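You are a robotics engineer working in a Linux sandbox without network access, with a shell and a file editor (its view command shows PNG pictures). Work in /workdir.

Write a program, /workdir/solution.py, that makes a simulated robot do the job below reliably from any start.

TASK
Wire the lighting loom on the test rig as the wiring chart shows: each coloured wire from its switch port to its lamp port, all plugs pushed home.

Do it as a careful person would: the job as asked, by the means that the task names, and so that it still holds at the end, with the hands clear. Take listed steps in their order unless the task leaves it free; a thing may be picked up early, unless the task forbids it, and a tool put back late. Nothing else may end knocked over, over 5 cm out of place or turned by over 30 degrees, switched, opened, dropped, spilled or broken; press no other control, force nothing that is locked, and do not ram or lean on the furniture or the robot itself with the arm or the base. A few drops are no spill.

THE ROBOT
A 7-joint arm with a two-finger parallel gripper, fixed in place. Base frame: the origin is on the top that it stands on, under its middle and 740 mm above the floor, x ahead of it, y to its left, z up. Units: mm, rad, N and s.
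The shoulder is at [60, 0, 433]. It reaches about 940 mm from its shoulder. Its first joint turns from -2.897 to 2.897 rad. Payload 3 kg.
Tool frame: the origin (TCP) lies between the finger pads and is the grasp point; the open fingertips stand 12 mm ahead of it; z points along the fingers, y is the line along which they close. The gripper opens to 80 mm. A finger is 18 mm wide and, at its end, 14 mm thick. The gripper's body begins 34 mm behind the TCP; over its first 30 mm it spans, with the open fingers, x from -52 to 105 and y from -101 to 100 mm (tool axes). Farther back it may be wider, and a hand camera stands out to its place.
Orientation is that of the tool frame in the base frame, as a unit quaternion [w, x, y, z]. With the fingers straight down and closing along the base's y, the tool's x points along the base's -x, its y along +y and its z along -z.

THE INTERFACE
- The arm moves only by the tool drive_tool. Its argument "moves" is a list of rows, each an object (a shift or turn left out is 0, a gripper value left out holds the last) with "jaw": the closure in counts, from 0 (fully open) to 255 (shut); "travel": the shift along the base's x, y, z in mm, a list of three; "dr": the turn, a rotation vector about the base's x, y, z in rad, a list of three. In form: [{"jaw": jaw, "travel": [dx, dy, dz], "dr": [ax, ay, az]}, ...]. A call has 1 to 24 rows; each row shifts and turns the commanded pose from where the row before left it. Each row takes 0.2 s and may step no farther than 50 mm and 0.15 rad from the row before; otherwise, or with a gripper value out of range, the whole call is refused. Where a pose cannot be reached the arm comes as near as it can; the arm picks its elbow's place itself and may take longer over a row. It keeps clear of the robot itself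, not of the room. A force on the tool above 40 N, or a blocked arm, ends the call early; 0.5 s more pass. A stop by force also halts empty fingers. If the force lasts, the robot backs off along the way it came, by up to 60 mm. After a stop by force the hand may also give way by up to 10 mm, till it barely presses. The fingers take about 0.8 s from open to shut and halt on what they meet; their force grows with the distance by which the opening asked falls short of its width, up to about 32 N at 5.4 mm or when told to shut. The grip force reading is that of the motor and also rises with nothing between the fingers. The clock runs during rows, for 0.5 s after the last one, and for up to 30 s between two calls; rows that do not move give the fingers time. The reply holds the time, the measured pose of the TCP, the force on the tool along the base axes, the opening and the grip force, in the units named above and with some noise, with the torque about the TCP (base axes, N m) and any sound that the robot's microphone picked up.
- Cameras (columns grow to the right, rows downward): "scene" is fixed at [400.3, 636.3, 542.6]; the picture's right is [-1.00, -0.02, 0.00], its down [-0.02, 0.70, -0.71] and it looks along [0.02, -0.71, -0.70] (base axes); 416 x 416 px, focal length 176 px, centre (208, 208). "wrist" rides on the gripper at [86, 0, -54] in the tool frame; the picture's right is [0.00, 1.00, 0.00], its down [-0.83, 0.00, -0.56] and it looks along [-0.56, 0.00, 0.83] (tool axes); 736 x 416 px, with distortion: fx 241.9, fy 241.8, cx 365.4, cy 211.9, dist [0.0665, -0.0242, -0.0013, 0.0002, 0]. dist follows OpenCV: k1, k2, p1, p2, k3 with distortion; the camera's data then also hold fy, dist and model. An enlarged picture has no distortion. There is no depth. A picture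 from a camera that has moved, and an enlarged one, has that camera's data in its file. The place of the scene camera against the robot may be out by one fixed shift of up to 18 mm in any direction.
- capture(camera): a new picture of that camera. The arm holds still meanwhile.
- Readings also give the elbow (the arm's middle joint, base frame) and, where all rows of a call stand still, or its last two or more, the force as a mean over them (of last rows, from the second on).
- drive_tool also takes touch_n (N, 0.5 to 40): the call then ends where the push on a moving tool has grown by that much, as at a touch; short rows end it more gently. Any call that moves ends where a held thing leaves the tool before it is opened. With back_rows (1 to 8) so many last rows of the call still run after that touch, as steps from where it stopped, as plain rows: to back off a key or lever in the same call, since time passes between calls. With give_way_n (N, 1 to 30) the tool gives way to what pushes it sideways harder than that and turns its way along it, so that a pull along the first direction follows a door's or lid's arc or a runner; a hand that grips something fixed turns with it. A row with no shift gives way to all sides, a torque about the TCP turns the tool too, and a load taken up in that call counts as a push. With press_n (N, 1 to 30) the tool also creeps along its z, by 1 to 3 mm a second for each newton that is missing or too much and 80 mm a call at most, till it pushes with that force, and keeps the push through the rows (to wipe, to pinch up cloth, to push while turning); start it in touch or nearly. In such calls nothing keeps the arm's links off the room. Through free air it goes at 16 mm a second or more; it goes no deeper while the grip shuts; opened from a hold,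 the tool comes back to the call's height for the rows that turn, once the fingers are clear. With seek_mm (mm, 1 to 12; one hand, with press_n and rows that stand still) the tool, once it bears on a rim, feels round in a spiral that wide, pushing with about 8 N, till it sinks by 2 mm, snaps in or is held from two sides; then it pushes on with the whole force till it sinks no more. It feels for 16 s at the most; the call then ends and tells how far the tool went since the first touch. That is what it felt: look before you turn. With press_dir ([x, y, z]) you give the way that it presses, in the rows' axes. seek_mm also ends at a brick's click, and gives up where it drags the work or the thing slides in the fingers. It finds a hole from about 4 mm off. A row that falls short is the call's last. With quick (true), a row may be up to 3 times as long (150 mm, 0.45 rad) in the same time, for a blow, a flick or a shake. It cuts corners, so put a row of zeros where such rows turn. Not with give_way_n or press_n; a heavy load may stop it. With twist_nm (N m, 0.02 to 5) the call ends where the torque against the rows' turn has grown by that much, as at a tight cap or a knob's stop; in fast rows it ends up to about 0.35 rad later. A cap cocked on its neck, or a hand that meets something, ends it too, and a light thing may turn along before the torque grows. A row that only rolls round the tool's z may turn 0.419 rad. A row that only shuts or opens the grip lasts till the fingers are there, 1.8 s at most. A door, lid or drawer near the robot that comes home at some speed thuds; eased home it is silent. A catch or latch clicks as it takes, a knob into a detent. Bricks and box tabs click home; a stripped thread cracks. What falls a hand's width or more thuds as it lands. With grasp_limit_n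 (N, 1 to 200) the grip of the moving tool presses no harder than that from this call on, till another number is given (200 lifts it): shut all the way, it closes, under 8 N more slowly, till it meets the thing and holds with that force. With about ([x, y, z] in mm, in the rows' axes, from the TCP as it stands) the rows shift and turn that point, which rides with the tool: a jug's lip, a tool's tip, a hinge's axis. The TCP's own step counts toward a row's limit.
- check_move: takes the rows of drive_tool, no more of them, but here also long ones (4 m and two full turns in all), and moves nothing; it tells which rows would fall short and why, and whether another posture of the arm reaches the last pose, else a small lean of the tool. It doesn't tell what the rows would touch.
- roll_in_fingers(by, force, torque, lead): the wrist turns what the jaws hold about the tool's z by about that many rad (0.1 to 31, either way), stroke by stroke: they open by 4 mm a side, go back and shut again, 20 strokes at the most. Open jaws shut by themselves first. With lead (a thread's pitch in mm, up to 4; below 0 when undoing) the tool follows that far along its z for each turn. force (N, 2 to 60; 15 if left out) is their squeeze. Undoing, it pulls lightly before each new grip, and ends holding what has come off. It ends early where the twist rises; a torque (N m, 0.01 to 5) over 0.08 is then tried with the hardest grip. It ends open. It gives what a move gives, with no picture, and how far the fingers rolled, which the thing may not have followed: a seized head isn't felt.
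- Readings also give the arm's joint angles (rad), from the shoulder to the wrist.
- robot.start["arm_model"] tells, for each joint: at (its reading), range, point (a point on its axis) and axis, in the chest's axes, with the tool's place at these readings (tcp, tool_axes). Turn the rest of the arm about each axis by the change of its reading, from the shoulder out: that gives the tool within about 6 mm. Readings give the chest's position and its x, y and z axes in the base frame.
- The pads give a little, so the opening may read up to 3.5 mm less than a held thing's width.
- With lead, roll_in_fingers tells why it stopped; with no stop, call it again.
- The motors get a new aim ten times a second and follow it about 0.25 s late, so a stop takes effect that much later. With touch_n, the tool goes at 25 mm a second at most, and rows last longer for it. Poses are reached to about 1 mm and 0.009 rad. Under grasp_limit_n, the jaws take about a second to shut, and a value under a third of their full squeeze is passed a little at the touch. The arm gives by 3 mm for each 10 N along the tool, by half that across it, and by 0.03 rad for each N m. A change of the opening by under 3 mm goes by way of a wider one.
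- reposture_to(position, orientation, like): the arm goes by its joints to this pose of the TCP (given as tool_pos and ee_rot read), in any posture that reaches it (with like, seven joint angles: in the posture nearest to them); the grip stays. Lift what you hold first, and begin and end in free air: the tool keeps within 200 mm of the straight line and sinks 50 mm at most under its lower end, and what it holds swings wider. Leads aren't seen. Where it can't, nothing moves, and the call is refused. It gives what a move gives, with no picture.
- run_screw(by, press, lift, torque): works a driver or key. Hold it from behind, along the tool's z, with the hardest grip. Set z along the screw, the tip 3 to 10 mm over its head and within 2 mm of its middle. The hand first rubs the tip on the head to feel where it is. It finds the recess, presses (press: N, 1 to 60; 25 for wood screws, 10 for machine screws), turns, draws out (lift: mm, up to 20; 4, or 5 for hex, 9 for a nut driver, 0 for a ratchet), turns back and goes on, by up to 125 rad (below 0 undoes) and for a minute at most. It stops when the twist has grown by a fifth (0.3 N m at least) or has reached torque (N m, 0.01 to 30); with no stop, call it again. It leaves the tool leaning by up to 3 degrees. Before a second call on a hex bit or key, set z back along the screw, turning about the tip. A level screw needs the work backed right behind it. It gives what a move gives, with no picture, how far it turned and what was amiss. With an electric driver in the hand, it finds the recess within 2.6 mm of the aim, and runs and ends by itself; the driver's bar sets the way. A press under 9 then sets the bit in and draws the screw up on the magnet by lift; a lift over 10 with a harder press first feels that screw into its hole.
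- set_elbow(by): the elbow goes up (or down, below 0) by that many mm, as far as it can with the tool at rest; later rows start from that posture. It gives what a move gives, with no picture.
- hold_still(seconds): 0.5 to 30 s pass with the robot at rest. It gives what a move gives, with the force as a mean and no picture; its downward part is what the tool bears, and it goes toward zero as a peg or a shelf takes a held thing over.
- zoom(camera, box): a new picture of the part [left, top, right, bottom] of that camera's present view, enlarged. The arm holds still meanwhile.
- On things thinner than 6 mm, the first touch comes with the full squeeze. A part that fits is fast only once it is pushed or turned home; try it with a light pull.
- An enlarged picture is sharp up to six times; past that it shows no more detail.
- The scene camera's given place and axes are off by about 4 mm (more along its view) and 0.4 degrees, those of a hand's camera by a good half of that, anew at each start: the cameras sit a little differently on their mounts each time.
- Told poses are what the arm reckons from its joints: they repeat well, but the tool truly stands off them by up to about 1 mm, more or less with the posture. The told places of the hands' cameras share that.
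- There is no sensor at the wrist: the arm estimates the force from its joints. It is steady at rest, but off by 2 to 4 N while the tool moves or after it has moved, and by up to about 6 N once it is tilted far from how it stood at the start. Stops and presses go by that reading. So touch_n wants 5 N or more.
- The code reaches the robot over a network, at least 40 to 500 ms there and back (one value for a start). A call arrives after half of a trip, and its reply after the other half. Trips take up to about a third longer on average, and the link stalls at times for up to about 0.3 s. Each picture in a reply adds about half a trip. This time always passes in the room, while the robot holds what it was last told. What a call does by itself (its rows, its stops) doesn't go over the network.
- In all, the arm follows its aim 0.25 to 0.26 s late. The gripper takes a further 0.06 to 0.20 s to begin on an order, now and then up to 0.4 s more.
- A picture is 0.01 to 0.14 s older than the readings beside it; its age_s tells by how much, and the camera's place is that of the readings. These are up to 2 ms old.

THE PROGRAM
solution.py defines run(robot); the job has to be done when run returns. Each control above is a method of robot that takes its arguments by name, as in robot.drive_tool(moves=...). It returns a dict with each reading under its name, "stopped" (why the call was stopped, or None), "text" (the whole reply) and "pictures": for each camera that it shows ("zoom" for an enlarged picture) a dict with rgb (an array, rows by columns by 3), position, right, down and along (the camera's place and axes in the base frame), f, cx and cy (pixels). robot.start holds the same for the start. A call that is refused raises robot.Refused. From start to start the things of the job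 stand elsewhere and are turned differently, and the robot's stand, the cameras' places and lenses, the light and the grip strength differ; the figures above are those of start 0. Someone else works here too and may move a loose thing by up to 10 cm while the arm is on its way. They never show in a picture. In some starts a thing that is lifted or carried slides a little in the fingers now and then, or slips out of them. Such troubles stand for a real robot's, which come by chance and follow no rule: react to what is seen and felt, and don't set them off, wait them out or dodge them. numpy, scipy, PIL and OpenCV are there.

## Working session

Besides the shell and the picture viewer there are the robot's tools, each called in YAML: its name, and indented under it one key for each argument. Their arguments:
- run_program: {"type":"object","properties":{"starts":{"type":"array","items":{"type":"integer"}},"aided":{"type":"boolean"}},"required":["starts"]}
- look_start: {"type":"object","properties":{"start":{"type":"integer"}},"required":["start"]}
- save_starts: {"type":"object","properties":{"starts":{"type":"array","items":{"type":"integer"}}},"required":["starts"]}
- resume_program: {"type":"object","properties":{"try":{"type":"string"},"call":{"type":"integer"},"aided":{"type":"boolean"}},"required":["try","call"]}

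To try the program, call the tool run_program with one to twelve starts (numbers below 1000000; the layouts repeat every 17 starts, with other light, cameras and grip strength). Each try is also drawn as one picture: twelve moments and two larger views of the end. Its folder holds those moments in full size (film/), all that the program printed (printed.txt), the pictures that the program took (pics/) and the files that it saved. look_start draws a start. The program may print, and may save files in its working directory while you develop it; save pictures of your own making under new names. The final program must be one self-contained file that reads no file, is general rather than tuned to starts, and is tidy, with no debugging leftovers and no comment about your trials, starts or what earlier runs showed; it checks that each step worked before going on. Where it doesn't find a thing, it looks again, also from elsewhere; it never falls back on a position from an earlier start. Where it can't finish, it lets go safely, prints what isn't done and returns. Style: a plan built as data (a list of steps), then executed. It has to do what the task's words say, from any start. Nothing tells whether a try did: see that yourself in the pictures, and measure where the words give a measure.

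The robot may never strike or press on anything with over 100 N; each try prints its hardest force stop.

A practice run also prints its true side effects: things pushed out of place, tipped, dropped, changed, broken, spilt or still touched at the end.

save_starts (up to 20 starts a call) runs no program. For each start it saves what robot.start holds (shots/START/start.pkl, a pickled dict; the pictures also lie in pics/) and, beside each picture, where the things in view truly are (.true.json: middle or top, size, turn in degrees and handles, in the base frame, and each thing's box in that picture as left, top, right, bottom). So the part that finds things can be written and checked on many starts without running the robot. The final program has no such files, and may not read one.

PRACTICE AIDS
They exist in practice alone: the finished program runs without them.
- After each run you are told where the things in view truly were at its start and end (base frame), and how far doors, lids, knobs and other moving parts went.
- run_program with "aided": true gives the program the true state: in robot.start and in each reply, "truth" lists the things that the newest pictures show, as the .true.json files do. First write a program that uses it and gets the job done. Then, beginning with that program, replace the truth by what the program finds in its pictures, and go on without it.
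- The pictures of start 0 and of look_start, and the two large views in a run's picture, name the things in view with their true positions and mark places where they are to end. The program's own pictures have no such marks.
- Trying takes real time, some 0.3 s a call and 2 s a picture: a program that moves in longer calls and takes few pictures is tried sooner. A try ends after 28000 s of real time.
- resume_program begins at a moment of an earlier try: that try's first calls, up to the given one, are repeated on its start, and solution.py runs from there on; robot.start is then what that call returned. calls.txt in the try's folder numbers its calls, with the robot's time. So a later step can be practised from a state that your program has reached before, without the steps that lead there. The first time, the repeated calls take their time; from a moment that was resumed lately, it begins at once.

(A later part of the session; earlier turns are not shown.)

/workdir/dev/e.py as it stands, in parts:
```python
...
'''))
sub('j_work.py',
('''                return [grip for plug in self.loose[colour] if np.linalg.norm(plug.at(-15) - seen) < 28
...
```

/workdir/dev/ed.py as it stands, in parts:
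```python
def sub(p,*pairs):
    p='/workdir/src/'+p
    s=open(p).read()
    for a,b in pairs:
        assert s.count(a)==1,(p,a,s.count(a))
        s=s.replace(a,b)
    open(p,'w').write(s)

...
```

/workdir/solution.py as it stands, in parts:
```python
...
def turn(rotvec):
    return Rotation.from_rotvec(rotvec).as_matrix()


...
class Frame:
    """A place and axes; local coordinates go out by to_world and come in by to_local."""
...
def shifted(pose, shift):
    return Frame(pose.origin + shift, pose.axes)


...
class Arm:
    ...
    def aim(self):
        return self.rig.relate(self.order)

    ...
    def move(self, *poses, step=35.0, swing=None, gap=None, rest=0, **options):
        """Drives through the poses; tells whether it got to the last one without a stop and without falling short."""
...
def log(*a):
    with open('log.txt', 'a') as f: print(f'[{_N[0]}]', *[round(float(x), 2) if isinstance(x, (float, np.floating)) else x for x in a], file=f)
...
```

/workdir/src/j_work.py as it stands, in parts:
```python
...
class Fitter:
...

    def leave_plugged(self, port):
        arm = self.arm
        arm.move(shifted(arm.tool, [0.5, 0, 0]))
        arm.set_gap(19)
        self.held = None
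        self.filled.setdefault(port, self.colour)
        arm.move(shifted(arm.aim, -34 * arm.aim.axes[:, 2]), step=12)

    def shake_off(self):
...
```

```bash
cd /workdir; tail -50 solution.py; cat runs/034_*/printed.txt | tail -30; grep -n "def hand_pose" -A8 src/a_base.py src/*.py | head -30; grep -n "^LEAN" src/*.py
```

```text
    print(f"Not done: {', '.join(undone)}." if undone else "All seven wires are plugged in as the chart shows.")


import pickle as _pk
np.set_printoptions(precision=1, suppress=True, linewidth=200)
_N = [0]
def log(*a):
    with open('log.txt', 'a') as f: print(f'[{_N[0]}]', *[round(float(x), 2) if isinstance(x, (float, np.floating)) else x for x in a], file=f)
def show(p): return '%s(%.0f,%.0f,%.1f h%.0f p%.2f)' % (p.colour[:3], p.nose[0], p.nose[1], p.at(-15)[2], np.degrees(p.heading), p.pitch)
def keep(v, name):
    _N[0] += 1
    d = {k: (x.origin, x.axes) if isinstance(x, Frame) else x for k, x in vars(v).items()}
    d['rgb'] = cv2.imencode('.png', v.rgb.astype(np.uint8), [cv2.IMWRITE_PNG_COMPRESSION, 1])[1]
    _pk.dump(d, open('v%03d.pk' % _N[0], 'wb'))
def brief(s):
    import re
    s = re.sub(r'stopped in row (\d+): the force on the tool changed.*', r'TOUCH\1', str(s))
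    return re.sub(r'stopped in row (\d+): the force on the tool passed its limit at (\d+).*', r'FORCE\1 \2N', s)
_print = print
def print(*a, **k):
    if k or not str(a[0]).startswith('Could not'): _print(*a, **k)
def tru(arm, plug):
    _pk.dump(tuple(plug), open('p%03d.pk' % _N[0], 'wb'))
    if 'truth' in arm.robot.start:
        T = arm.robot.capture(camera='wrist')['truth']; T = T['things'] if isinstance(T, dict) and 'things' in T else T
        T = [t for t in T if isinstance(t, dict) and plug.colour + ' bullet' in str(t.get('name'))]
        log('  TRUTH', [plug.frame.to_local(arm.rig.to_local(t['centre'])).round(1).tolist() + [t.get('tilt')] for t in T if np.linalg.norm(plug.frame.to_local(arm.rig.to_local(t['centre']))) < 30])


def setup(robot):
    robot.start.setdefault('pictures', {})
    robot.start['pictures']['wrist'] = robot.capture(camera='wrist')['pictures']['wrist']
    robot.start.setdefault('arm_model', dict(point=[[60,0,0]])); robot.start.setdefault('chest position', [0,0,433])
    f = Fitter(robot)
    f.arm.rig = Frame([575.3675298161479, -225.04963663460435, 0.0], [[0.0012863665755449064, 0.9999991726301745, 0.0], [-0.9999991726301746, 0.0012863665755449068, 0.0], [0.0, 0.0, 1.0]])
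    f.arm.mount = Frame([0.9527563666077141, -1.3588878262292903, -0.28800766200404193], [[0.9999918876315509, 0.0015211852622440375, 0.0037297005893131437], [-0.0015219285014246773, 0.9999988225706592, 0.00019644574852544286], [-0.0037293973674767497, -0.00020212049251380662, 0.9999930253469682]])
    return f, f.arm
def run(robot):
    f, arm = setup(robot)
    def see(t):
        arm.look(); print(t, arm.tool.origin, arm.force, arm.opening, dict(arm.heard))
    arm.move(shifted(arm.tool, [0.5, 0, 0])); arm.set_gap(0, EASED_GRIP); arm.set_gap(0)
    arm.move(shifted(arm.tool, [14, 0, 0]), step=2, touch_n=18)
    arm.move(shifted(arm.tool, [0.5, 0, 0])); arm.set_gap(19); see('open')
    print(arm.move(shifted(arm.aim, -34 * arm.aim.axes[:, 2]), step=5, touch_n=8)); see('back')
    x, y, z = arm.aim.origin
    print(arm.move(hand_pose(x - 28, y, z - 4), step=5, touch_n=12)); see('out')
    print(arm.move(shifted(arm.aim, [-8, 0, 15]), step=5, touch_n=8)); see('up')
    print(arm.move(shifted(arm.aim, [-8, 0, 20]), step=5, touch_n=8)); see('up')
    arm.move(hand_pose(-45, 20, 130, lean=-0.15), gap=80); see('look')
open [-22.5  39.6  44.8] [-4.5 -0.1 -2.3] 19.4 {'snap': 1, 'pop': 0}
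False
back [-28.5  37.1  62.1] [-2.7 -0.9 -4.7] 19.4 {'snap': 1, 'pop': 0}
True
out [-54.7  38.   60.3] [ 0.9  1.6 -0.7] 19.3 {'snap': 1, 'pop': 0}
True
up [-62.9  37.   73.2] [ 2.3 -0.8 -5.6] 19.6 {'snap': 1, 'pop': 0}
True
up [-71.5  38.2  95.4] [ 0.9  2.4 -1.4] 19.3 {'snap': 1, 'pop': 0}
look [-44.1  21.1 132.1] [-2.   1.9  0.1] 80.0 {'snap': 1, 'pop': 0}
src/a_base.py:105:def hand_pose(x, y, z, heading=0.0, lean=0.0):
src/a_base.py-106-    return Frame([x, y, z], tool_axes(heading, lean))
src/a_base.py-107-
src/a_base.py-108-
src/a_base.py-109-def at_height(pose, z):
src/a_base.py-110-    return Frame([*pose.origin[:2], z], pose.axes)
src/a_base.py-111-
src/a_base.py-112-
src/a_base.py-113-def shifted(pose, shift):
--
src/a_base.py:105:def hand_pose(x, y, z, heading=0.0, lean=0.0):
src/a_base.py-106-    return Frame([x, y, z], tool_axes(heading, lean))
src/a_base.py-107-
src/a_base.py-108-
src/a_base.py-109-def at_height(pose, z):
src/a_base.py-110-    return Frame([*pose.origin[:2], z], pose.axes)
src/a_base.py-111-
src/a_base.py-112-
src/a_base.py-113-def shifted(pose, shift):
src/g_grips.py:3:LEAN = 0.3                  # keeps the gripper's body off the tall lamps when the plug is home
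src/g_grips.py:4:LEANS = {port: (LEAN, 0.0) if "SWITCH" in port else (0.1, LEAN) if "INDICATOR" in port else (LEAN,) for port in PORTS}
```

```bash
cd /workdir/dev; python3 - <<'E'
from ed import *
sub('j_work.py',
('''    def leave_plugged(self, port):
        arm = self.arm
''','''    def leave_plugged(self, port):
        """Lets go of a plug that is home; a wire that hooks on a rising finger is let slide off its front."""
        arm = self.arm
'''),
('''        arm.move(shifted(arm.aim, -34 * arm.aim.axes[:, 2]), step=12)
''','''        _, across, along = arm.aim.axes.T
        arm.move(shifted(arm.aim, -34 * along), step=5, touch_n=8)
        if arm.reply["stopped"]:
            log("  HOOKED")  #dbg
            upright = turn(np.arcsin(along[0]) * across) @ arm.aim.axes
            arm.move(Frame(arm.aim.origin + [-28, 0, -4], upright), step=5, touch_n=12)
            arm.move(shifted(arm.aim, [-16, 0, 35]), step=5, touch_n=8)
'''))
E
cd /workdir; ./build.sh final; python3 dev/lint.py; grep -n "tru(\|log(\|keep(" solution.py; sed -n 1,420p solution.py
```

```text
1798 solution.py
unused def run
[]
198:    r, g, b = np.moveaxis(np.log(np.asarray(rgb, np.float32) + 6.0), -1, 0)
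"""Wires the lighting loom on the test rig as its chart shows.

Most of the work is done in the rig's frame: the origin lies on the bench under switch port 4,
x points into the rig, y to the left of someone who faces it, z up.
"""
import itertools
from collections import Counter, namedtuple

import cv2
import numpy as np
from scipy import ndimage
from scipy.optimize import least_squares, linear_sum_assignment
from scipy.spatial import cKDTree
from scipy.spatial.transform import Rotation
from scipy.stats import siegelslopes

UP = np.array([0.0, 0.0, 1.0])

# The rig: where each port lies along its front, in mm.
PORTS = {
    "HEADLAMP: HIGH": 280, "HEADLAMP: LOW": 240, "HEADLAMP: EARTH": 200,
    **{f"SWITCH {n}": 160 - 40 * n for n in range(1, 8)},
    "TAIL LAMP: TAIL": -195, "TAIL LAMP: STOP": -235,
    "INDICATOR: LEFT": -305, "INDICATOR: RIGHT": -345,
}
PORT_Z = 40.0
RIG_TOP = 80.0
BENCH_DEPTH = 340.0


class Trouble(Exception):
    """A step did not have the effect that it should have had."""


UNMEASURABLE = (ValueError, np.linalg.LinAlgError, cv2.error)       # raised where a picture shows too little


# ---------------------------------------------------------------- geometry

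def wrap(angle):
    return (angle + np.pi) % (2 * np.pi) - np.pi


def unit(vectors):
    return vectors / (np.linalg.norm(vectors, axis=-1, keepdims=True) + 1e-9)


def turn(rotvec):
    return Rotation.from_rotvec(rotvec).as_matrix()


def ahead(heading):
    return np.array([np.cos(heading), np.sin(heading), 0.0])


def aside(heading):
    return np.array([-np.sin(heading), np.cos(heading), 0.0])


def heading_of(vectors):
    return np.arctan2(vectors[..., 1], vectors[..., 0])


def tool_axes(heading, lean):
    """Fingers down and leaning toward the heading, with the camera behind them."""
    z = ahead(heading) * np.sin(lean) - UP * np.cos(lean)
    y = aside(heading)
    return np.column_stack([np.cross(y, z), y, z])


def lattice(*ranges):
    return np.stack(np.meshgrid(*ranges, indexing="ij"), -1).astype(float)


class Frame:
    """A place and axes; local coordinates go out by to_world and come in by to_local."""

    def __init__(self, origin, axes):
        self.origin, self.axes = np.array(origin, float), np.array(axes, float)

    @classmethod
    def level(cls, x, y, heading):
        return cls([x, y, 0.0], turn(UP * heading))

    @classmethod
    def of_tool(cls, reply):
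        return cls(reply["tool_pos"], Rotation.from_quat(np.roll(reply["ee_rot"], -1)).as_matrix())

    def to_world(self, points):
        return np.asarray(points, float) @ self.axes.T + self.origin

    def to_local(self, points):
        return (np.asarray(points, float) - self.origin) @ self.axes

    def carry(self, inner):
        return Frame(self.to_world(inner.origin), self.axes @ inner.axes)

    def relate(self, other):
        return Frame(self.to_local(other.origin), self.axes.T @ other.axes)

    def inverse(self):
        return self.relate(Frame.level(0, 0, 0))


def hand_pose(x, y, z, heading=0.0, lean=0.0):
    return Frame([x, y, z], tool_axes(heading, lean))


def at_height(pose, z):
    return Frame([*pose.origin[:2], z], pose.axes)


def shifted(pose, shift):
    return Frame(pose.origin + shift, pose.axes)


def port_place(port):
    return np.array([0.0, PORTS[port], PORT_Z])


# ---------------------------------------------------------------- pictures

def sample(image, pixels, outside=0.0):
    """The image's values at an array of (column, row) places."""
    flat = np.asarray(pixels, np.float32).reshape(-1, 2)
    padded = np.pad(flat, ((0, -len(flat) % 1024), (0, 0))).reshape(-1, 1024, 2)
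    values = cv2.remap(image, padded, None, cv2.INTER_LINEAR, borderValue=(outside,) * 4)
    return values.reshape((-1,) + image.shape[2:])[:len(flat)].reshape(np.shape(pixels)[:-1] + image.shape[2:])


class View:
    """One picture with its camera."""

    def __init__(self, picture):
        self.rgb = np.asarray(picture["rgb"], np.float32)
        axes = np.column_stack([picture["right"], picture["down"], picture["along"]])
        self.camera = Frame(picture["position"], Rotation.from_matrix(axes).as_matrix())
        self.focal = np.array([picture["f"], picture.get("fy") or picture["f"]], float)
        self.centre = np.array([picture["cx"], picture["cy"]], float) - 0.5
        self.dist = picture.get("dist")
        self.base = None
        self.tool = None
        self.opening = None
        self.maps = None
        self.cover = None

    def project(self, points):
        local = self.camera.to_local(points)
        depth = np.maximum(local[..., 2], 1e-3)
        x, y = local[..., 0] / depth, local[..., 1] / depth
        r2 = x * x + y * y
        if self.dist is not None:
            k1, k2, p1, p2, k3 = self.dist
            r = np.minimum(r2, 3.3)
            gain = 1 + r * (k1 + r * (k2 + r * k3))
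            x, y = (x * gain + 2 * p1 * x * y + p2 * (r + 2 * x * x),
                    y * gain + 2 * p2 * x * y + p1 * (r + 2 * y * y))
        pixels = np.stack([x, y], -1) * self.focal + self.centre
        return np.where((r2 < 4.0)[..., None], pixels, -1000.0)

    def inside(self, pixels, margin=1):
        size = np.array(self.rgb.shape[1::-1])
        return np.all((pixels >= margin) & (pixels <= size - 1 - margin), -1)

    def rays(self, pixels):
        flat = (np.asarray(pixels, float) - self.centre) / self.focal
        if self.dist is not None:
            straight = cv2.undistortPoints(flat.reshape(-1, 1, 2), np.eye(3), np.asarray(self.dist, float))
            flat = straight.reshape(flat.shape)
        return unit(np.concatenate([flat, np.ones_like(flat[..., :1])], -1)) @ self.camera.axes.T

    def on_level(self, pixels, z):
        """Where the rays through the pixels reach the height z."""
        rays = self.rays(pixels)
        return self.camera.origin + rays * (z - self.camera.origin[2]) / np.minimum(rays[..., 2:], -1e-3)

    def behind_fingers(self, points):
        """Which points the fingers or the gripper's body hide from the hand's camera."""
        if self.tool is None:
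            return np.zeros(np.shape(points)[:-1], bool)
        eye = self.tool.to_local(self.camera.origin)
        ray = self.tool.to_local(points) - eye
        hidden = np.zeros(ray.shape[:-1], bool)
        for x in (11.0, 0.0, -11.0):
            share = (x - eye[0]) / np.minimum(ray[..., 0], -1e-3)
            y = np.abs(eye[1] + share * ray[..., 1]) - self.opening / 2
            z = eye[2] + share * ray[..., 2]
            finger = (z < 13.5) & (y > -1.5) & (y < 17 + np.clip(-z, 0, 30) * 0.5)
            hidden |= (share < 1) & (finger | (z < -31))
        return hidden

    def shows(self, points):
        return self.inside(self.project(points)) & ~self.behind_fingers(points)


def tones(rgb):
    """Log brightness, redness and yellowness: shade changes only the first."""
    r, g, b = np.moveaxis(np.log(np.asarray(rgb, np.float32) + 6.0), -1, 0)
    return np.stack([(r + g + b) / 3, r - g, (r + g) / 2 - b], -1)


# ---------------------------------------------------------------- finding the rig

RED_LAMP = np.array([35.0, -215.0, 98.0])


def rig_swatches():
    """Points on the rig and the bench, with their rough tones and their weights."""
    grey, cream, bench = (140, 142, 140), (205, 200, 165), (135, 160, 170)
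    patches = [
        ((10, 60), np.arange(-130, 131, 20), RIG_TOP, cream, 1.5),
        ((25, 45), (-130, -112, 112, 130), RIG_TOP, cream, 1.5),
        ((27, 43), np.arange(-90, 91, 20), RIG_TOP, (75, 75, 72), 1.0),
        ((10, 35), (186, 294, -178, -252, -360), RIG_TOP, grey, 1.0),
        ((28, 42), (233, 247), 102, (200, 200, 190), 2.0),
        ((30, 40), (-220, -210), 98, (165, 35, 40), 1.0),
        ((33, 37), (-308, -342), 91, (200, 120, 35), 1.0),
        ((-60, -120), np.arange(-340, 301, 40), 0, bench, 0.7),
    ]
    points, colours, weights = [], [], []
    for xs, ys, z, colour, weight in patches:
        patch = lattice(xs, ys, [z]).reshape(-1, 3)
        points.append(patch)
        colours += [colour] * len(patch)
        weights += [weight] * len(patch)
    return np.vstack(points), tones(colours), np.array(weights)


def rig_likeness(view, shades, poses):
    """How well the picture matches the rig at each (x, y, heading): about 1 at best."""
    points, wanted, weights = rig_swatches()
    cos, sin = np.cos(poses[:, 2:]), np.sin(poses[:, 2:])
    world = np.stack([poses[:, :1] + cos * points[:, 0] - sin * points[:, 1],
                      poses[:, 1:2] + sin * points[:, 0] + cos * points[:, 1],
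                      0 * cos + points[:, 2]], -1)
    weight = (weights * view.shows(world))[..., None]
    total = weight.sum(1, keepdims=True) + 1e-6
    seen = sample(shades, view.project(world))
    seen = seen - (seen * weight).sum(1, keepdims=True) / total
    model = wanted - (wanted * weight).sum(1, keepdims=True) / total
    spread = np.sqrt((weight * seen ** 2).sum((1, 2)) * (weight * model ** 2).sum((1, 2))) + 1e-6
    return (weight * seen * model).sum((1, 2)) / spread * np.sqrt(total.ravel() / weights.sum())


def spot_rig(view):
    """The best guess (likeness, frame) at the rig in one picture, searched from each red spot."""
    shades = tones(view.rgb)
    red = ((shades[..., 1] > 0.6) & (view.rgb[..., 0] > 50)).astype(np.uint8)
    red = cv2.morphologyEx(red, cv2.MORPH_OPEN, np.ones((3, 3), np.uint8))
    headings = np.arange(0, 2 * np.pi, 0.03)
    offsets = np.array([(turn(UP * h) @ RED_LAMP)[:2] for h in headings])
    nudges = lattice(*[np.arange(-3, 4)] * 3).reshape(-1, 3) * [1, 1, 0.003]
    best = (0.0, None)
    for spot in cv2.connectedComponentsWithStats(red)[3][1:]:
        lamp = view.on_level(spot, RED_LAMP[2])[:2]
        if np.linalg.norm(lamp) > 1100:
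            continue
        poses = np.column_stack([lamp - offsets, headings])
        for step in (6, 3, 1):
            poses = poses[rig_likeness(view, shades, poses).argmax()] + nudges * step
        likeness = rig_likeness(view, shades, poses)
        if likeness.max() > best[0]:
            best = (likeness.max(), Frame.level(*poses[likeness.argmax()]))
    return best


# ---------------------------------------------------------------- the ports

def port_pattern(scale):
    """A port as seen from the front: hole, chamfer, bright ring, dark outline, panel."""
    reach = np.arange(-7.5, 7.6, scale)
    radius = np.linalg.norm(lattice(reach, reach), axis=-1)
    shade = np.interp(radius, [2.0, 2.4, 3.0, 3.4, 5.7, 6.1, 6.5, 6.9], [0.15, 0.55, 0.55, 1, 1, 0.2, 0.2, 0.8])
    return cv2.GaussianBlur(shade.astype(np.float32), (0, 0), 0.3 / scale)


def peak(scores):
    """The place of the highest score, to a fraction of a cell."""
    index = np.array(np.unravel_index(scores.argmax(), scores.shape))
    place = index.astype(float)
    for axis, step in enumerate(np.eye(scores.ndim, dtype=int)):
        if 0 < index[axis] < scores.shape[axis] - 1:
            low, top, high = (scores[tuple(index + k * step)] for k in (-1, 0, 1))
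            place[axis] += 0.5 * (high - low) / (2 * top - low - high + 1e-9)
    return place


def port_scores(view, place, reach, scale=0.25, strip=slice(None)):
    """How much the panel looks like an empty port, or an upright strip of one, on a grid round the place."""
    span = np.arange(-reach - 7.5, reach + 7.6, scale)
    patch = sample(view.rgb.mean(-1), view.project(place + lattice([0], span, span)[0]))
    return cv2.matchTemplate(patch[strip], port_pattern(scale)[strip], cv2.TM_CCOEFF_NORMED)


def find_port(view, place, reach, scale=0.25):
    """Where an empty port near the place shows on the panel, or None."""
    scores = port_scores(view, place, reach, scale)
    found = place + np.r_[0, peak(scores) * scale - reach]
    rim = found + lattice([0], [-4, 4], [-4, 4])
    return found if scores.max() > 0.62 and view.shows(rim).all() else None


def port_is_open(view, port):
    """Whether the port shows with no plug in it and no wire across it."""
    return port_scores(view, port_place(port), 3, strip=slice(12, -12)).max() > 0.68


def find_ports(view, reach):
    """The pixels of the empty ports that the picture shows large enough, by name."""
    pixels = {}
    for name, y in PORTS.items():
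        place = np.array([0, y, PORT_Z])
        cross = view.project(place + [[0, 0, 0], [0, 1, 0], [0, 0, 1]])
        if view.inside(cross).all() and np.linalg.svd(cross[1:] - cross[0])[1][1] > 0.7:
            found = find_port(view, place, reach)
            if found is not None:
                pixels[name] = view.project(found)
    return pixels


def fit_ports(sightings, free_mount):
    """The corrections to the rig's frame and to the camera's mount that best explain the ports seen."""
    cameras = [view.camera for view, _ in sightings]

    def corrections(x):
        return Frame.level(x[0], x[1], x[2] / 300), Frame(x[3:6], turn(x[6:9] / 500))

    def misfit(x):
        rig, mount = corrections(x)
        terms = [x[3:] * (0.4 if free_mount else 100.0)]
        for (view, pixels), camera in zip(sightings, cameras):
            view.camera = camera.carry(mount)
            places = rig.to_world([[0, PORTS[name], PORT_Z] for name in pixels])
            per_pixel = view.camera.to_local(places)[:, 2:] / view.focal
            terms.append(((view.project(places) - list(pixels.values())) * per_pixel).ravel() / 0.5)
            view.camera = camera
        return np.concatenate(terms)

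    fit = least_squares(misfit, np.zeros(9), loss="soft_l1")
    return (*corrections(fit.x), 0.5 * np.median(np.abs(fit.fun[6:])))


# ---------------------------------------------------------------- the wires' colours

HUES = {"red": 0.45, "orange": 1.05, "yellow": 1.45, "green": -2.9, "blue": -2.1}
COLOURS = [*HUES, "black", "white"]


def ramp(value, low, high):
    return np.clip((value - low) / (high - low), 0, 1)


def hue_shares(shades):
    """For each hue, how surely each pixel has it."""
    hue = np.arctan2(shades[..., 2], shades[..., 1])
    nearest = np.argmin([np.abs(wrap(hue - h)) for h in HUES.values()], 0)
    strength = np.hypot(shades[..., 1], shades[..., 2])
    return {colour: (nearest == k) * ramp(strength, 0.22, 0.5 if colour in ("blue", "green") else 0.8)
            for k, colour in enumerate(HUES)}


def against_bench(view):
    """The picture's tones less those of the bare bench round each pixel."""
    shades = tones(cv2.GaussianBlur(view.rgb, (0, 0), 0.6))
    small = np.ascontiguousarray(shades[2::4, 2::4])
    floor = view.on_level(lattice(*map(np.arange, small.shape[:2]))[..., ::-1] * 4 + 2, 0)
    bench = (floor[..., 0] < -5) & (floor[..., 0] > -BENCH_DEPTH) & (np.abs(floor[..., 1]) < 500)
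    bench &= ~view.behind_fingers(floor)
    usual = np.median(small[bench] if bench.sum() > 50 else small.reshape(-1, 3), 0)
    bare = bench & (np.abs(small - usual) < [0.7, 0.06, 0.06]).all(-1)
    weight = cv2.GaussianBlur(bare.astype(np.float32), (0, 0), 5)[..., None]
    local = (cv2.GaussianBlur(small * bare[..., None], (0, 0), 5) + 0.002 * usual) / (weight + 0.002)
    return shades - cv2.resize(local, shades.shape[1::-1])


def colour_maps(view):
    """For each wire colour, a map of how surely each pixel shows it; also notes what covers the bench at all."""
    if view.maps is None:
        shades = against_bench(view)
        bright, red, yellow = np.moveaxis(shades, -1, 0)
        maps = hue_shares(shades - np.float32([0, 0.05, 0.05]))
        plain = 1 - ramp(np.hypot(red - 0.1, yellow - 0.1), 0.15, 0.3)
        fringe = ndimage.maximum_filter(maps["red"] + maps["orange"] + maps["yellow"], 7)
        neutral = (1 - fringe) * np.clip(1.2 * (red + yellow), 0, 0.25)
        maps["black"] = ndimage.grey_closing(plain * ramp(neutral - bright, 0.55, 0.85), 3)
        maps["white"] = plain * (1 - fringe) * ramp(0.6 * bright + 1.6 * (red + yellow), 0.1, 0.3)
        view.maps = {colour: share.astype(np.float32) for colour, share in maps.items()}
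        view.cover = np.float32(np.minimum(sum(maps.values()) + ramp(bright, 0.12, 0.25), 1))
    return view.maps


def evidence(view, colour, pixels):
    """How surely the pixels show the colour, and how far they can tell: other wires may hide it."""
    maps = colour_maps(view)
    others = sum(share for name, share in maps.items() if name != colour)
    return sample(maps[colour], pixels), np.clip(1 - sample(others, pixels), 0, 1)


# ---------------------------------------------------------------- plugs and wires

UNSEEN = -1.0
PIN = 13.0
PLUG_RADIUS = 5.5
WIRE_RADIUS = 1.8
WIRE_LENGTH = 450.0         # between its plugs
TILE = 170.0
# The coloured part as a stack of cylinders (rear, front, radius), measured from the base of the pin.
PLUG_PROFILE = [(-24.8, 0, 5.5), (-27.5, -24, 4.9), (-30, -27, 4.2), (-32, -29, 3.6), (-38, -31, 2.7),
                (-46, -37, WIRE_RADIUS)]


class Plug(namedtuple("Plug", "colour nose heading pitch")):
    """A plug's pose: the base of its pin, and where the pin points."""

    @classmethod
    def lying(cls, colour, frame):
        return cls(colour, np.r_[frame.origin[:2], PLUG_RADIUS], heading_of(frame.axes[:, 0]), 0.0)

    @classmethod
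    def at_home(cls, colour, port):
```

```bash
cd /workdir; cp solution.py /tmp/final_035.py; rm -rf /tmp/src_035; cp -r src /tmp/src_035; df -h /workdir | tail -1; cat dev/fin2.py
```

```text
/dev/vda        252G   15G   67G  18% /
# fin2.py RUN [starts]: strips of all 14 ports from the last seven enlarged pictures (works for final builds)
from lib import *
run=int(sys.argv[1]); rows=[]
def pic(f):
    j=json.load(open(f[:-3]+'json')); j['rgb']=cv2.imread(f)[...,::-1]; return View(j)
for d in sorted(glob.glob('/workdir/runs/%03d_start*'%run),key=lambda d:int(d.split('start')[1])):
    if len(sys.argv)>2 and d.split('start')[1] not in sys.argv[2:]: continue
    fs=sorted(glob.glob(d+'/pics/*_zoom.png'),key=lambda f:int(os.path.basename(f).split('_')[0]))[-7:]
    V=[pic(f) for f in fs]; st=np.arange(-330,330,100)
    h=heading_of(V[4].camera.origin-V[1].camera.origin)-np.pi/2
    o=V[3].camera.origin-turn(UP*h)@hand_pose(-45,-30,170,lean=-0.2).to_world([86,0,-54]); rig=Frame.level(o[0],o[1],h); ims=[]
    for port,y in PORTS.items():
        v=V[np.abs(st-y).argmin()]; im=sample(v.rgb,v.project(rig.to_world(lattice(np.arange(-34,12,1/3.6),y-np.arange(-15,15,1/3.6),[40])[:,:,0])))
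        ims.append((im*1.3).clip(0,255).astype(np.uint8))
    r=np.hstack(ims).copy(); cv2.putText(r,d.split('start')[1],(2,14),0,.5,(255,0,255),2); rows.append(r)
cv2.imwrite('/tmp/a.png',np.vstack(rows)[...,::-1])
```

run_program:
  starts: [136,137,138,139]

```text
start 136: the program ran to its end; ended at 786 s after 437 calls; force stops 0; side effects: none; picture: runs/035_start136/film.png
truly, at the start (base frame, mm): blue wire middle [653.0, 375.0, 2.0]; blue bullet plug middle [781.0, 334.0, 6.0], turned -117.0 degrees; blue bullet plug middle [762.0, 296.0, 6.0], turned -117.0 degrees; black wire middle [591.0, 307.0, 2.0]; black bullet plug middle [701.0, 230.0, 6.0], turned -134.0 degrees; black bullet plug middle [672.0, 200.0, 6.0], turned -134.0 degrees; white wire middle [517.0, 280.0, 2.0]; white bullet plug middle [599.0, 173.0, 6.0], turned -152.0 degrees; white bullet plug middle [562.0, 153.0, 6.0], turned -152.0 degrees; yellow wire middle [445.0, 197.0, 2.0]; yellow bullet plug middle [551.0, 114.0, 6.0], turned -137.0 degrees; yellow bullet plug middle [520.0, 86.0, 6.0], turned -137.0 degrees; green wire middle [344.0, 152.0, 2.0]; green bullet plug middle [465.0, 91.0, 6.0], turned -125.0 degrees; green bullet plug middle [440.0, 57.0, 6.0], turned -125.0 degrees; red wire middle [319.0, 69.0, 3.0]
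truly, at the end (base frame, mm): blue wire middle [635.0, 290.0, 20.0]; blue bullet plug middle [793.0, 275.0, 40.0], turned -136.0 degrees; blue bullet plug middle [652.0, 133.0, 40.0], turned -135.0 degrees; black wire middle [614.0, 279.0, 16.0]; black bullet plug middle [737.0, 218.0, 40.0], turned -135.0 degrees; black bullet plug middle [680.0, 161.0, 40.0], turned -135.0 degrees; white wire middle [596.0, 242.0, 20.0]; white bullet plug middle [765.0, 246.0, 40.0], turned -135.0 degrees; white bullet plug middle [595.0, 77.0, 40.0], turned -135.0 degrees; yellow wire middle [458.0, 104.0, 18.0]; yellow bullet plug middle [623.0, 105.0, 40.0], turned -135.0 degrees; yellow bullet plug middle [457.0, -61.0, 40.0], turned -135.0 degrees; green wire middle [408.0, -33.0, 35.0]; green bullet plug middle [567.0, 48.0, 40.0], turned -134.0 degrees; green bullet plug middle [379.0, -139.0, 40.0], turned -135.0 degrees; red wire middle [394.0, 54.0, 16.0]
All seven wires are plugged in as the chart shows.

start 137: the program ran to its end; ended at 1112 s after 617 calls; force stops 0; side effects: none; picture: runs/035_start137/film.png
truly, at the start (base frame, mm): blue wire middle [519.0, 564.0, 4.0]; blue bullet plug middle [651.0, 536.0, 6.0], turned -109.0 degrees; blue bullet plug middle [636.0, 498.0, 6.0], turned -112.0 degrees; black wire middle [480.0, 532.0, 3.0]; black bullet plug middle [586.0, 454.0, 6.0], turned -132.0 degrees; black bullet plug middle [561.0, 423.0, 6.0], turned -135.0 degrees; white wire middle [539.0, 496.0, 2.0]; white bullet plug middle [641.0, 410.0, 6.0], turned -136.0 degrees; white bullet plug middle [611.0, 380.0, 6.0], turned -138.0 degrees; yellow wire middle [367.0, 383.0, 3.0]; yellow bullet plug middle [489.0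, 329.0, 6.0], turned -119.0 degrees; yellow bullet plug middle [468.0, 294.0, 6.0], turned -126.0 degrees; green wire middle [327.0, 333.0, 3.0]; green bullet plug middle [429.0, 250.0, 6.0], turned -131.0 degrees; green bullet plug middle [404.0, 221.0, 6.0], turned -139.0 degrees; red wire middle [262.0, 215.0, 2.0]
truly, at the end (base frame, mm): blue wire middle [603.0, 469.0, 19.0]; blue bullet plug middle [758.0, 451.0, 40.0], turned -135.0 degrees; blue bullet plug middle [616.0, 310.0, 40.0], turned -135.0 degrees; black wire middle [570.0, 445.0, 16.0]; black bullet plug middle [701.0, 395.0, 40.0], turned -134.0 degrees; black bullet plug middle [645.0, 338.0, 40.0], turned -135.0 degrees; white wire middle [561.0, 417.0, 19.0]; white bullet plug middle [729.0, 423.0, 40.0], turned -135.0 degrees; white bullet plug middle [560.0, 253.0, 40.0], turned -135.0 degrees; yellow wire middle [418.0, 277.0, 19.0]; yellow bullet plug middle [588.0, 282.0, 40.0], turned -135.0 degrees; yellow bullet plug middle [422.0, 116.0, 40.0], turned -135.0 degrees; green wire middle [361.0, 210.0, 17.0]; green bullet plug middle [531.0, 225.0, 40.0], turned -135.0 degrees; green bullet plug middle [344.0, 38.0, 40.0], turned -135.0 degrees; red wire middle [355.0, 226.0, 16.0]
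Could not lead the orange wire from SWITCH 7 to INDICATOR: RIGHT: the plug did not snap home.
Could not lead the yellow wire from SWITCH 3 to TAIL LAMP: TAIL: a finger came down on something.
All seven wires are plugged in as the chart shows.

start 138: the program ran to its end; ended at 805 s after 505 calls; force stops 0; side effects: none; picture: runs/035_start138/film.png
truly, at the start (base frame, mm): blue wire middle [591.0, 563.0, 2.0]; blue bullet plug middle [719.0, 520.0, 6.0], turned -118.0 degrees; blue bullet plug middle [699.0, 483.0, 6.0], turned -118.0 degrees; black wire middle [515.0, 460.0, 2.0]; black bullet plug middle [647.0, 430.0, 6.0], turned -112.0 degrees; black bullet plug middle [630.0, 391.0, 6.0], turned -111.0 degrees; white wire middle [460.0, 396.0, 4.0]; white bullet plug middle [590.0, 359.0, 6.0], turned -113.0 degrees; white bullet plug middle [572.0, 320.0, 6.0], turned -113.0 degrees; yellow wire middle [410.0, 425.0, 4.0]; yellow bullet plug middle [509.0, 322.0, 6.0], turned -139.0 degrees; yellow bullet plug middle [463.0, 311.0, 6.0], turned -142.0 degrees; green wire middle [395.0, 349.0, 3.0]; green bullet plug middle [460.0, 238.0, 6.0], turned -163.0 degrees; green bullet plug middle [426.0, 213.0, 6.0], turned -160.0 degrees; red wire middle [290.0, 280.0, 2.0]
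truly, at the end (base frame, mm): blue wire middle [600.0, 467.0, 20.0]; blue bullet plug middle [758.0, 452.0, 40.0], turned -135.0 degrees; blue bullet plug middle [616.0, 310.0, 40.0], turned -135.0 degrees; black wire middle [590.0, 465.0, 15.0]; black bullet plug middle [701.0, 395.0, 40.0], turned -135.0 degrees; black bullet plug middle [645.0, 338.0, 40.0], turned -135.0 degrees; white wire middle [547.0, 379.0, 22.0]; white bullet plug middle [729.0, 423.0, 40.0], turned -134.0 degrees; white bullet plug middle [560.0, 253.0, 40.0], turned -135.0 degrees; yellow wire middle [426.0, 285.0, 19.0]; yellow bullet plug middle [588.0, 282.0, 40.0], turned -135.0 degrees; yellow bullet plug middle [422.0, 116.0, 40.0], turned -135.0 degrees; green wire middle [399.0, 224.0, 19.0]; green bullet plug middle [531.0, 225.0, 40.0], turned -135.0 degrees; green bullet plug middle [344.0, 38.0, 40.0], turned -136.0 degrees; red wire middle [359.0, 229.0, 14.0]
Could not lead the yellow wire from SWITCH 3 to TAIL LAMP: TAIL: a finger came down on something.
All seven wires are plugged in as the chart shows.

start 139: the program ran to its end; ended at 968 s after 579 calls; force stops 0; side effects: none; picture: runs/035_start139/film.png
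truly, at the start (base frame, mm): blue wire middle [757.0, -128.0, 2.0]; blue bullet plug middle [832.0, -240.0, 6.0], turned -155.0 degrees; blue bullet plug middle [794.0, -258.0, 6.0], turned -155.0 degrees; black wire middle [671.0, -154.0, 3.0]; black bullet plug middle [724.0, -276.0, 6.0], turned -165.0 degrees; black bullet plug middle [685.0, -289.0, 6.0], turned -172.0 degrees; white wire middle [629.0, -133.0, 3.0]; white bullet plug middle [639.0, -266.0, 6.0], turned -176.0 degrees; white bullet plug middle [598.0, -264.0, 6.0], turned 178.0 degrees; yellow wire middle [487.0, -132.0, 2.0]; yellow bullet plug middle [508.0, -249.0, 6.0], turned -155.0 degrees; yellow bullet plug middle [470.0, -267.0, 6.0], turned -155.0 degrees; green wire middle [441.0, -109.0, 5.0]; green bullet plug middle [422.0, -219.0, 7.0], turned 8.0 degrees; green bullet plug middle [383.0, -241.0, 6.0], turned -29.0 degrees; red wire middle [472.0, -25.0, 2.0]
truly, at the end (base frame, mm): blue wire middle [705.0, -194.0, 19.0]; blue bullet plug middle [805.0, -316.0, 40.0], turned -180.0 degrees; blue bullet plug middle [605.0, -317.0, 40.0], turned 180.0 degrees; black wire middle [672.0, -201.0, 13.0]; black bullet plug middle [725.0, -316.0, 40.0], turned -180.0 degrees; black bullet plug middle [645.0, -316.0, 40.0], turned 180.0 degrees; white wire middle [643.0, -201.0, 19.0]; white bullet plug middle [765.0, -316.0, 40.0], turned -180.0 degrees; white bullet plug middle [525.0, -316.0, 40.0], turned 180.0 degrees; yellow wire middle [449.0, -200.0, 17.0]; yellow bullet plug middle [565.0, -316.0, 40.0], turned -180.0 degrees; yellow bullet plug middle [330.0, -316.0, 40.0], turned -180.0 degrees; green wire middle [361.0, -244.0, 23.0]; green bullet plug middle [485.0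, -316.0, 40.0], turned 0.0 degrees; green bullet plug middle [220.0, -316.0, 40.0], turned -1.0 degrees; red wire middle [378.0, -194.0, 16.0]
Could not lead the white wire from SWITCH 4 to HEADLAMP: LOW: a finger came down on something.
Could not lead the white wire from SWITCH 4 to HEADLAMP: LOW: a finger came down on something.
All seven wires are plugged in as the chart shows.
```

```bash
cd /workdir/dev; python3 fin2.py 35; head -c 1500 ../runs/035_start136/calls.txt; grep -n -A4 "snap" ../runs/035_start136/calls.txt | cut -c1-260 | head -30
```

```text
1 1.3 s drive_tool
2 4.3 s drive_tool
3 6.3 s drive_tool
4 6.7 s capture
5 9.2 s reposture_to
6 11.1 s drive_tool
7 11.5 s capture
8 13.5 s drive_tool
9 13.9 s capture
10 16.8 s drive_tool
11 17.1 s capture
12 19.8 s drive_tool
13 20.2 s capture
14 22.9 s drive_tool
15 23.3 s capture
16 25.9 s drive_tool
17 26.3 s capture
18 28.8 s drive_tool
19 29.1 s capture
20 32.0 s drive_tool
21 34.3 s reposture_to
22 35.8 s drive_tool
23 36.2 s zoom
24 38.9 s reposture_to
25 41.5 s drive_tool
26 41.9 s capture
27 44.2 s drive_tool
28 44.5 s capture
29 46.8 s drive_tool
30 47.2 s capture
31 49.4 s drive_tool
32 49.8 s capture
33 52.0 s drive_tool
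34 52.4 s capture
35 63.7 s drive_tool
36 64.1 s capture
37 66.1 s drive_tool
38 66.5 s capture
39 68.6 s drive_tool
40 68.9 s capture
41 71.2 s check_move
42 73.3 s drive_tool
43 75.8 s drive_tool
44 76.2 s capture
45 79.3 s drive_tool
46 81.2 s drive_tool
47 82.8 s drive_tool
48 84.5 s drive_tool
49 86.2 s drive_tool
50 86.6 s check_move
51 88.4 s drive_tool
52 90.5 s drive_tool
53 90.9 s zoom
54 92.8 s drive_tool
55 96.3 s drive_tool
56 97.3 s drive_tool
57 99.1 s drive_tool
58 101.4 s drive_tool
59 103.5 s drive_tool
60 103.9 s capture
61 106.0 s drive_tool
62 106.4 s capture
63 108.4 s drive_tool
64 108.8 s capture
65 110.7 s check_move
66 112.8 s drive_tool
67 115.2 s drive_tool
68 115.6 s capture
69 118.8 s drive_tool
70 120.7 s drive_tool
71 122.2 s drive_tool
72 123.9 s drive_tool
73 125.6 s drive_tool
74 125.9 s check_move
75 127.6 s d
```

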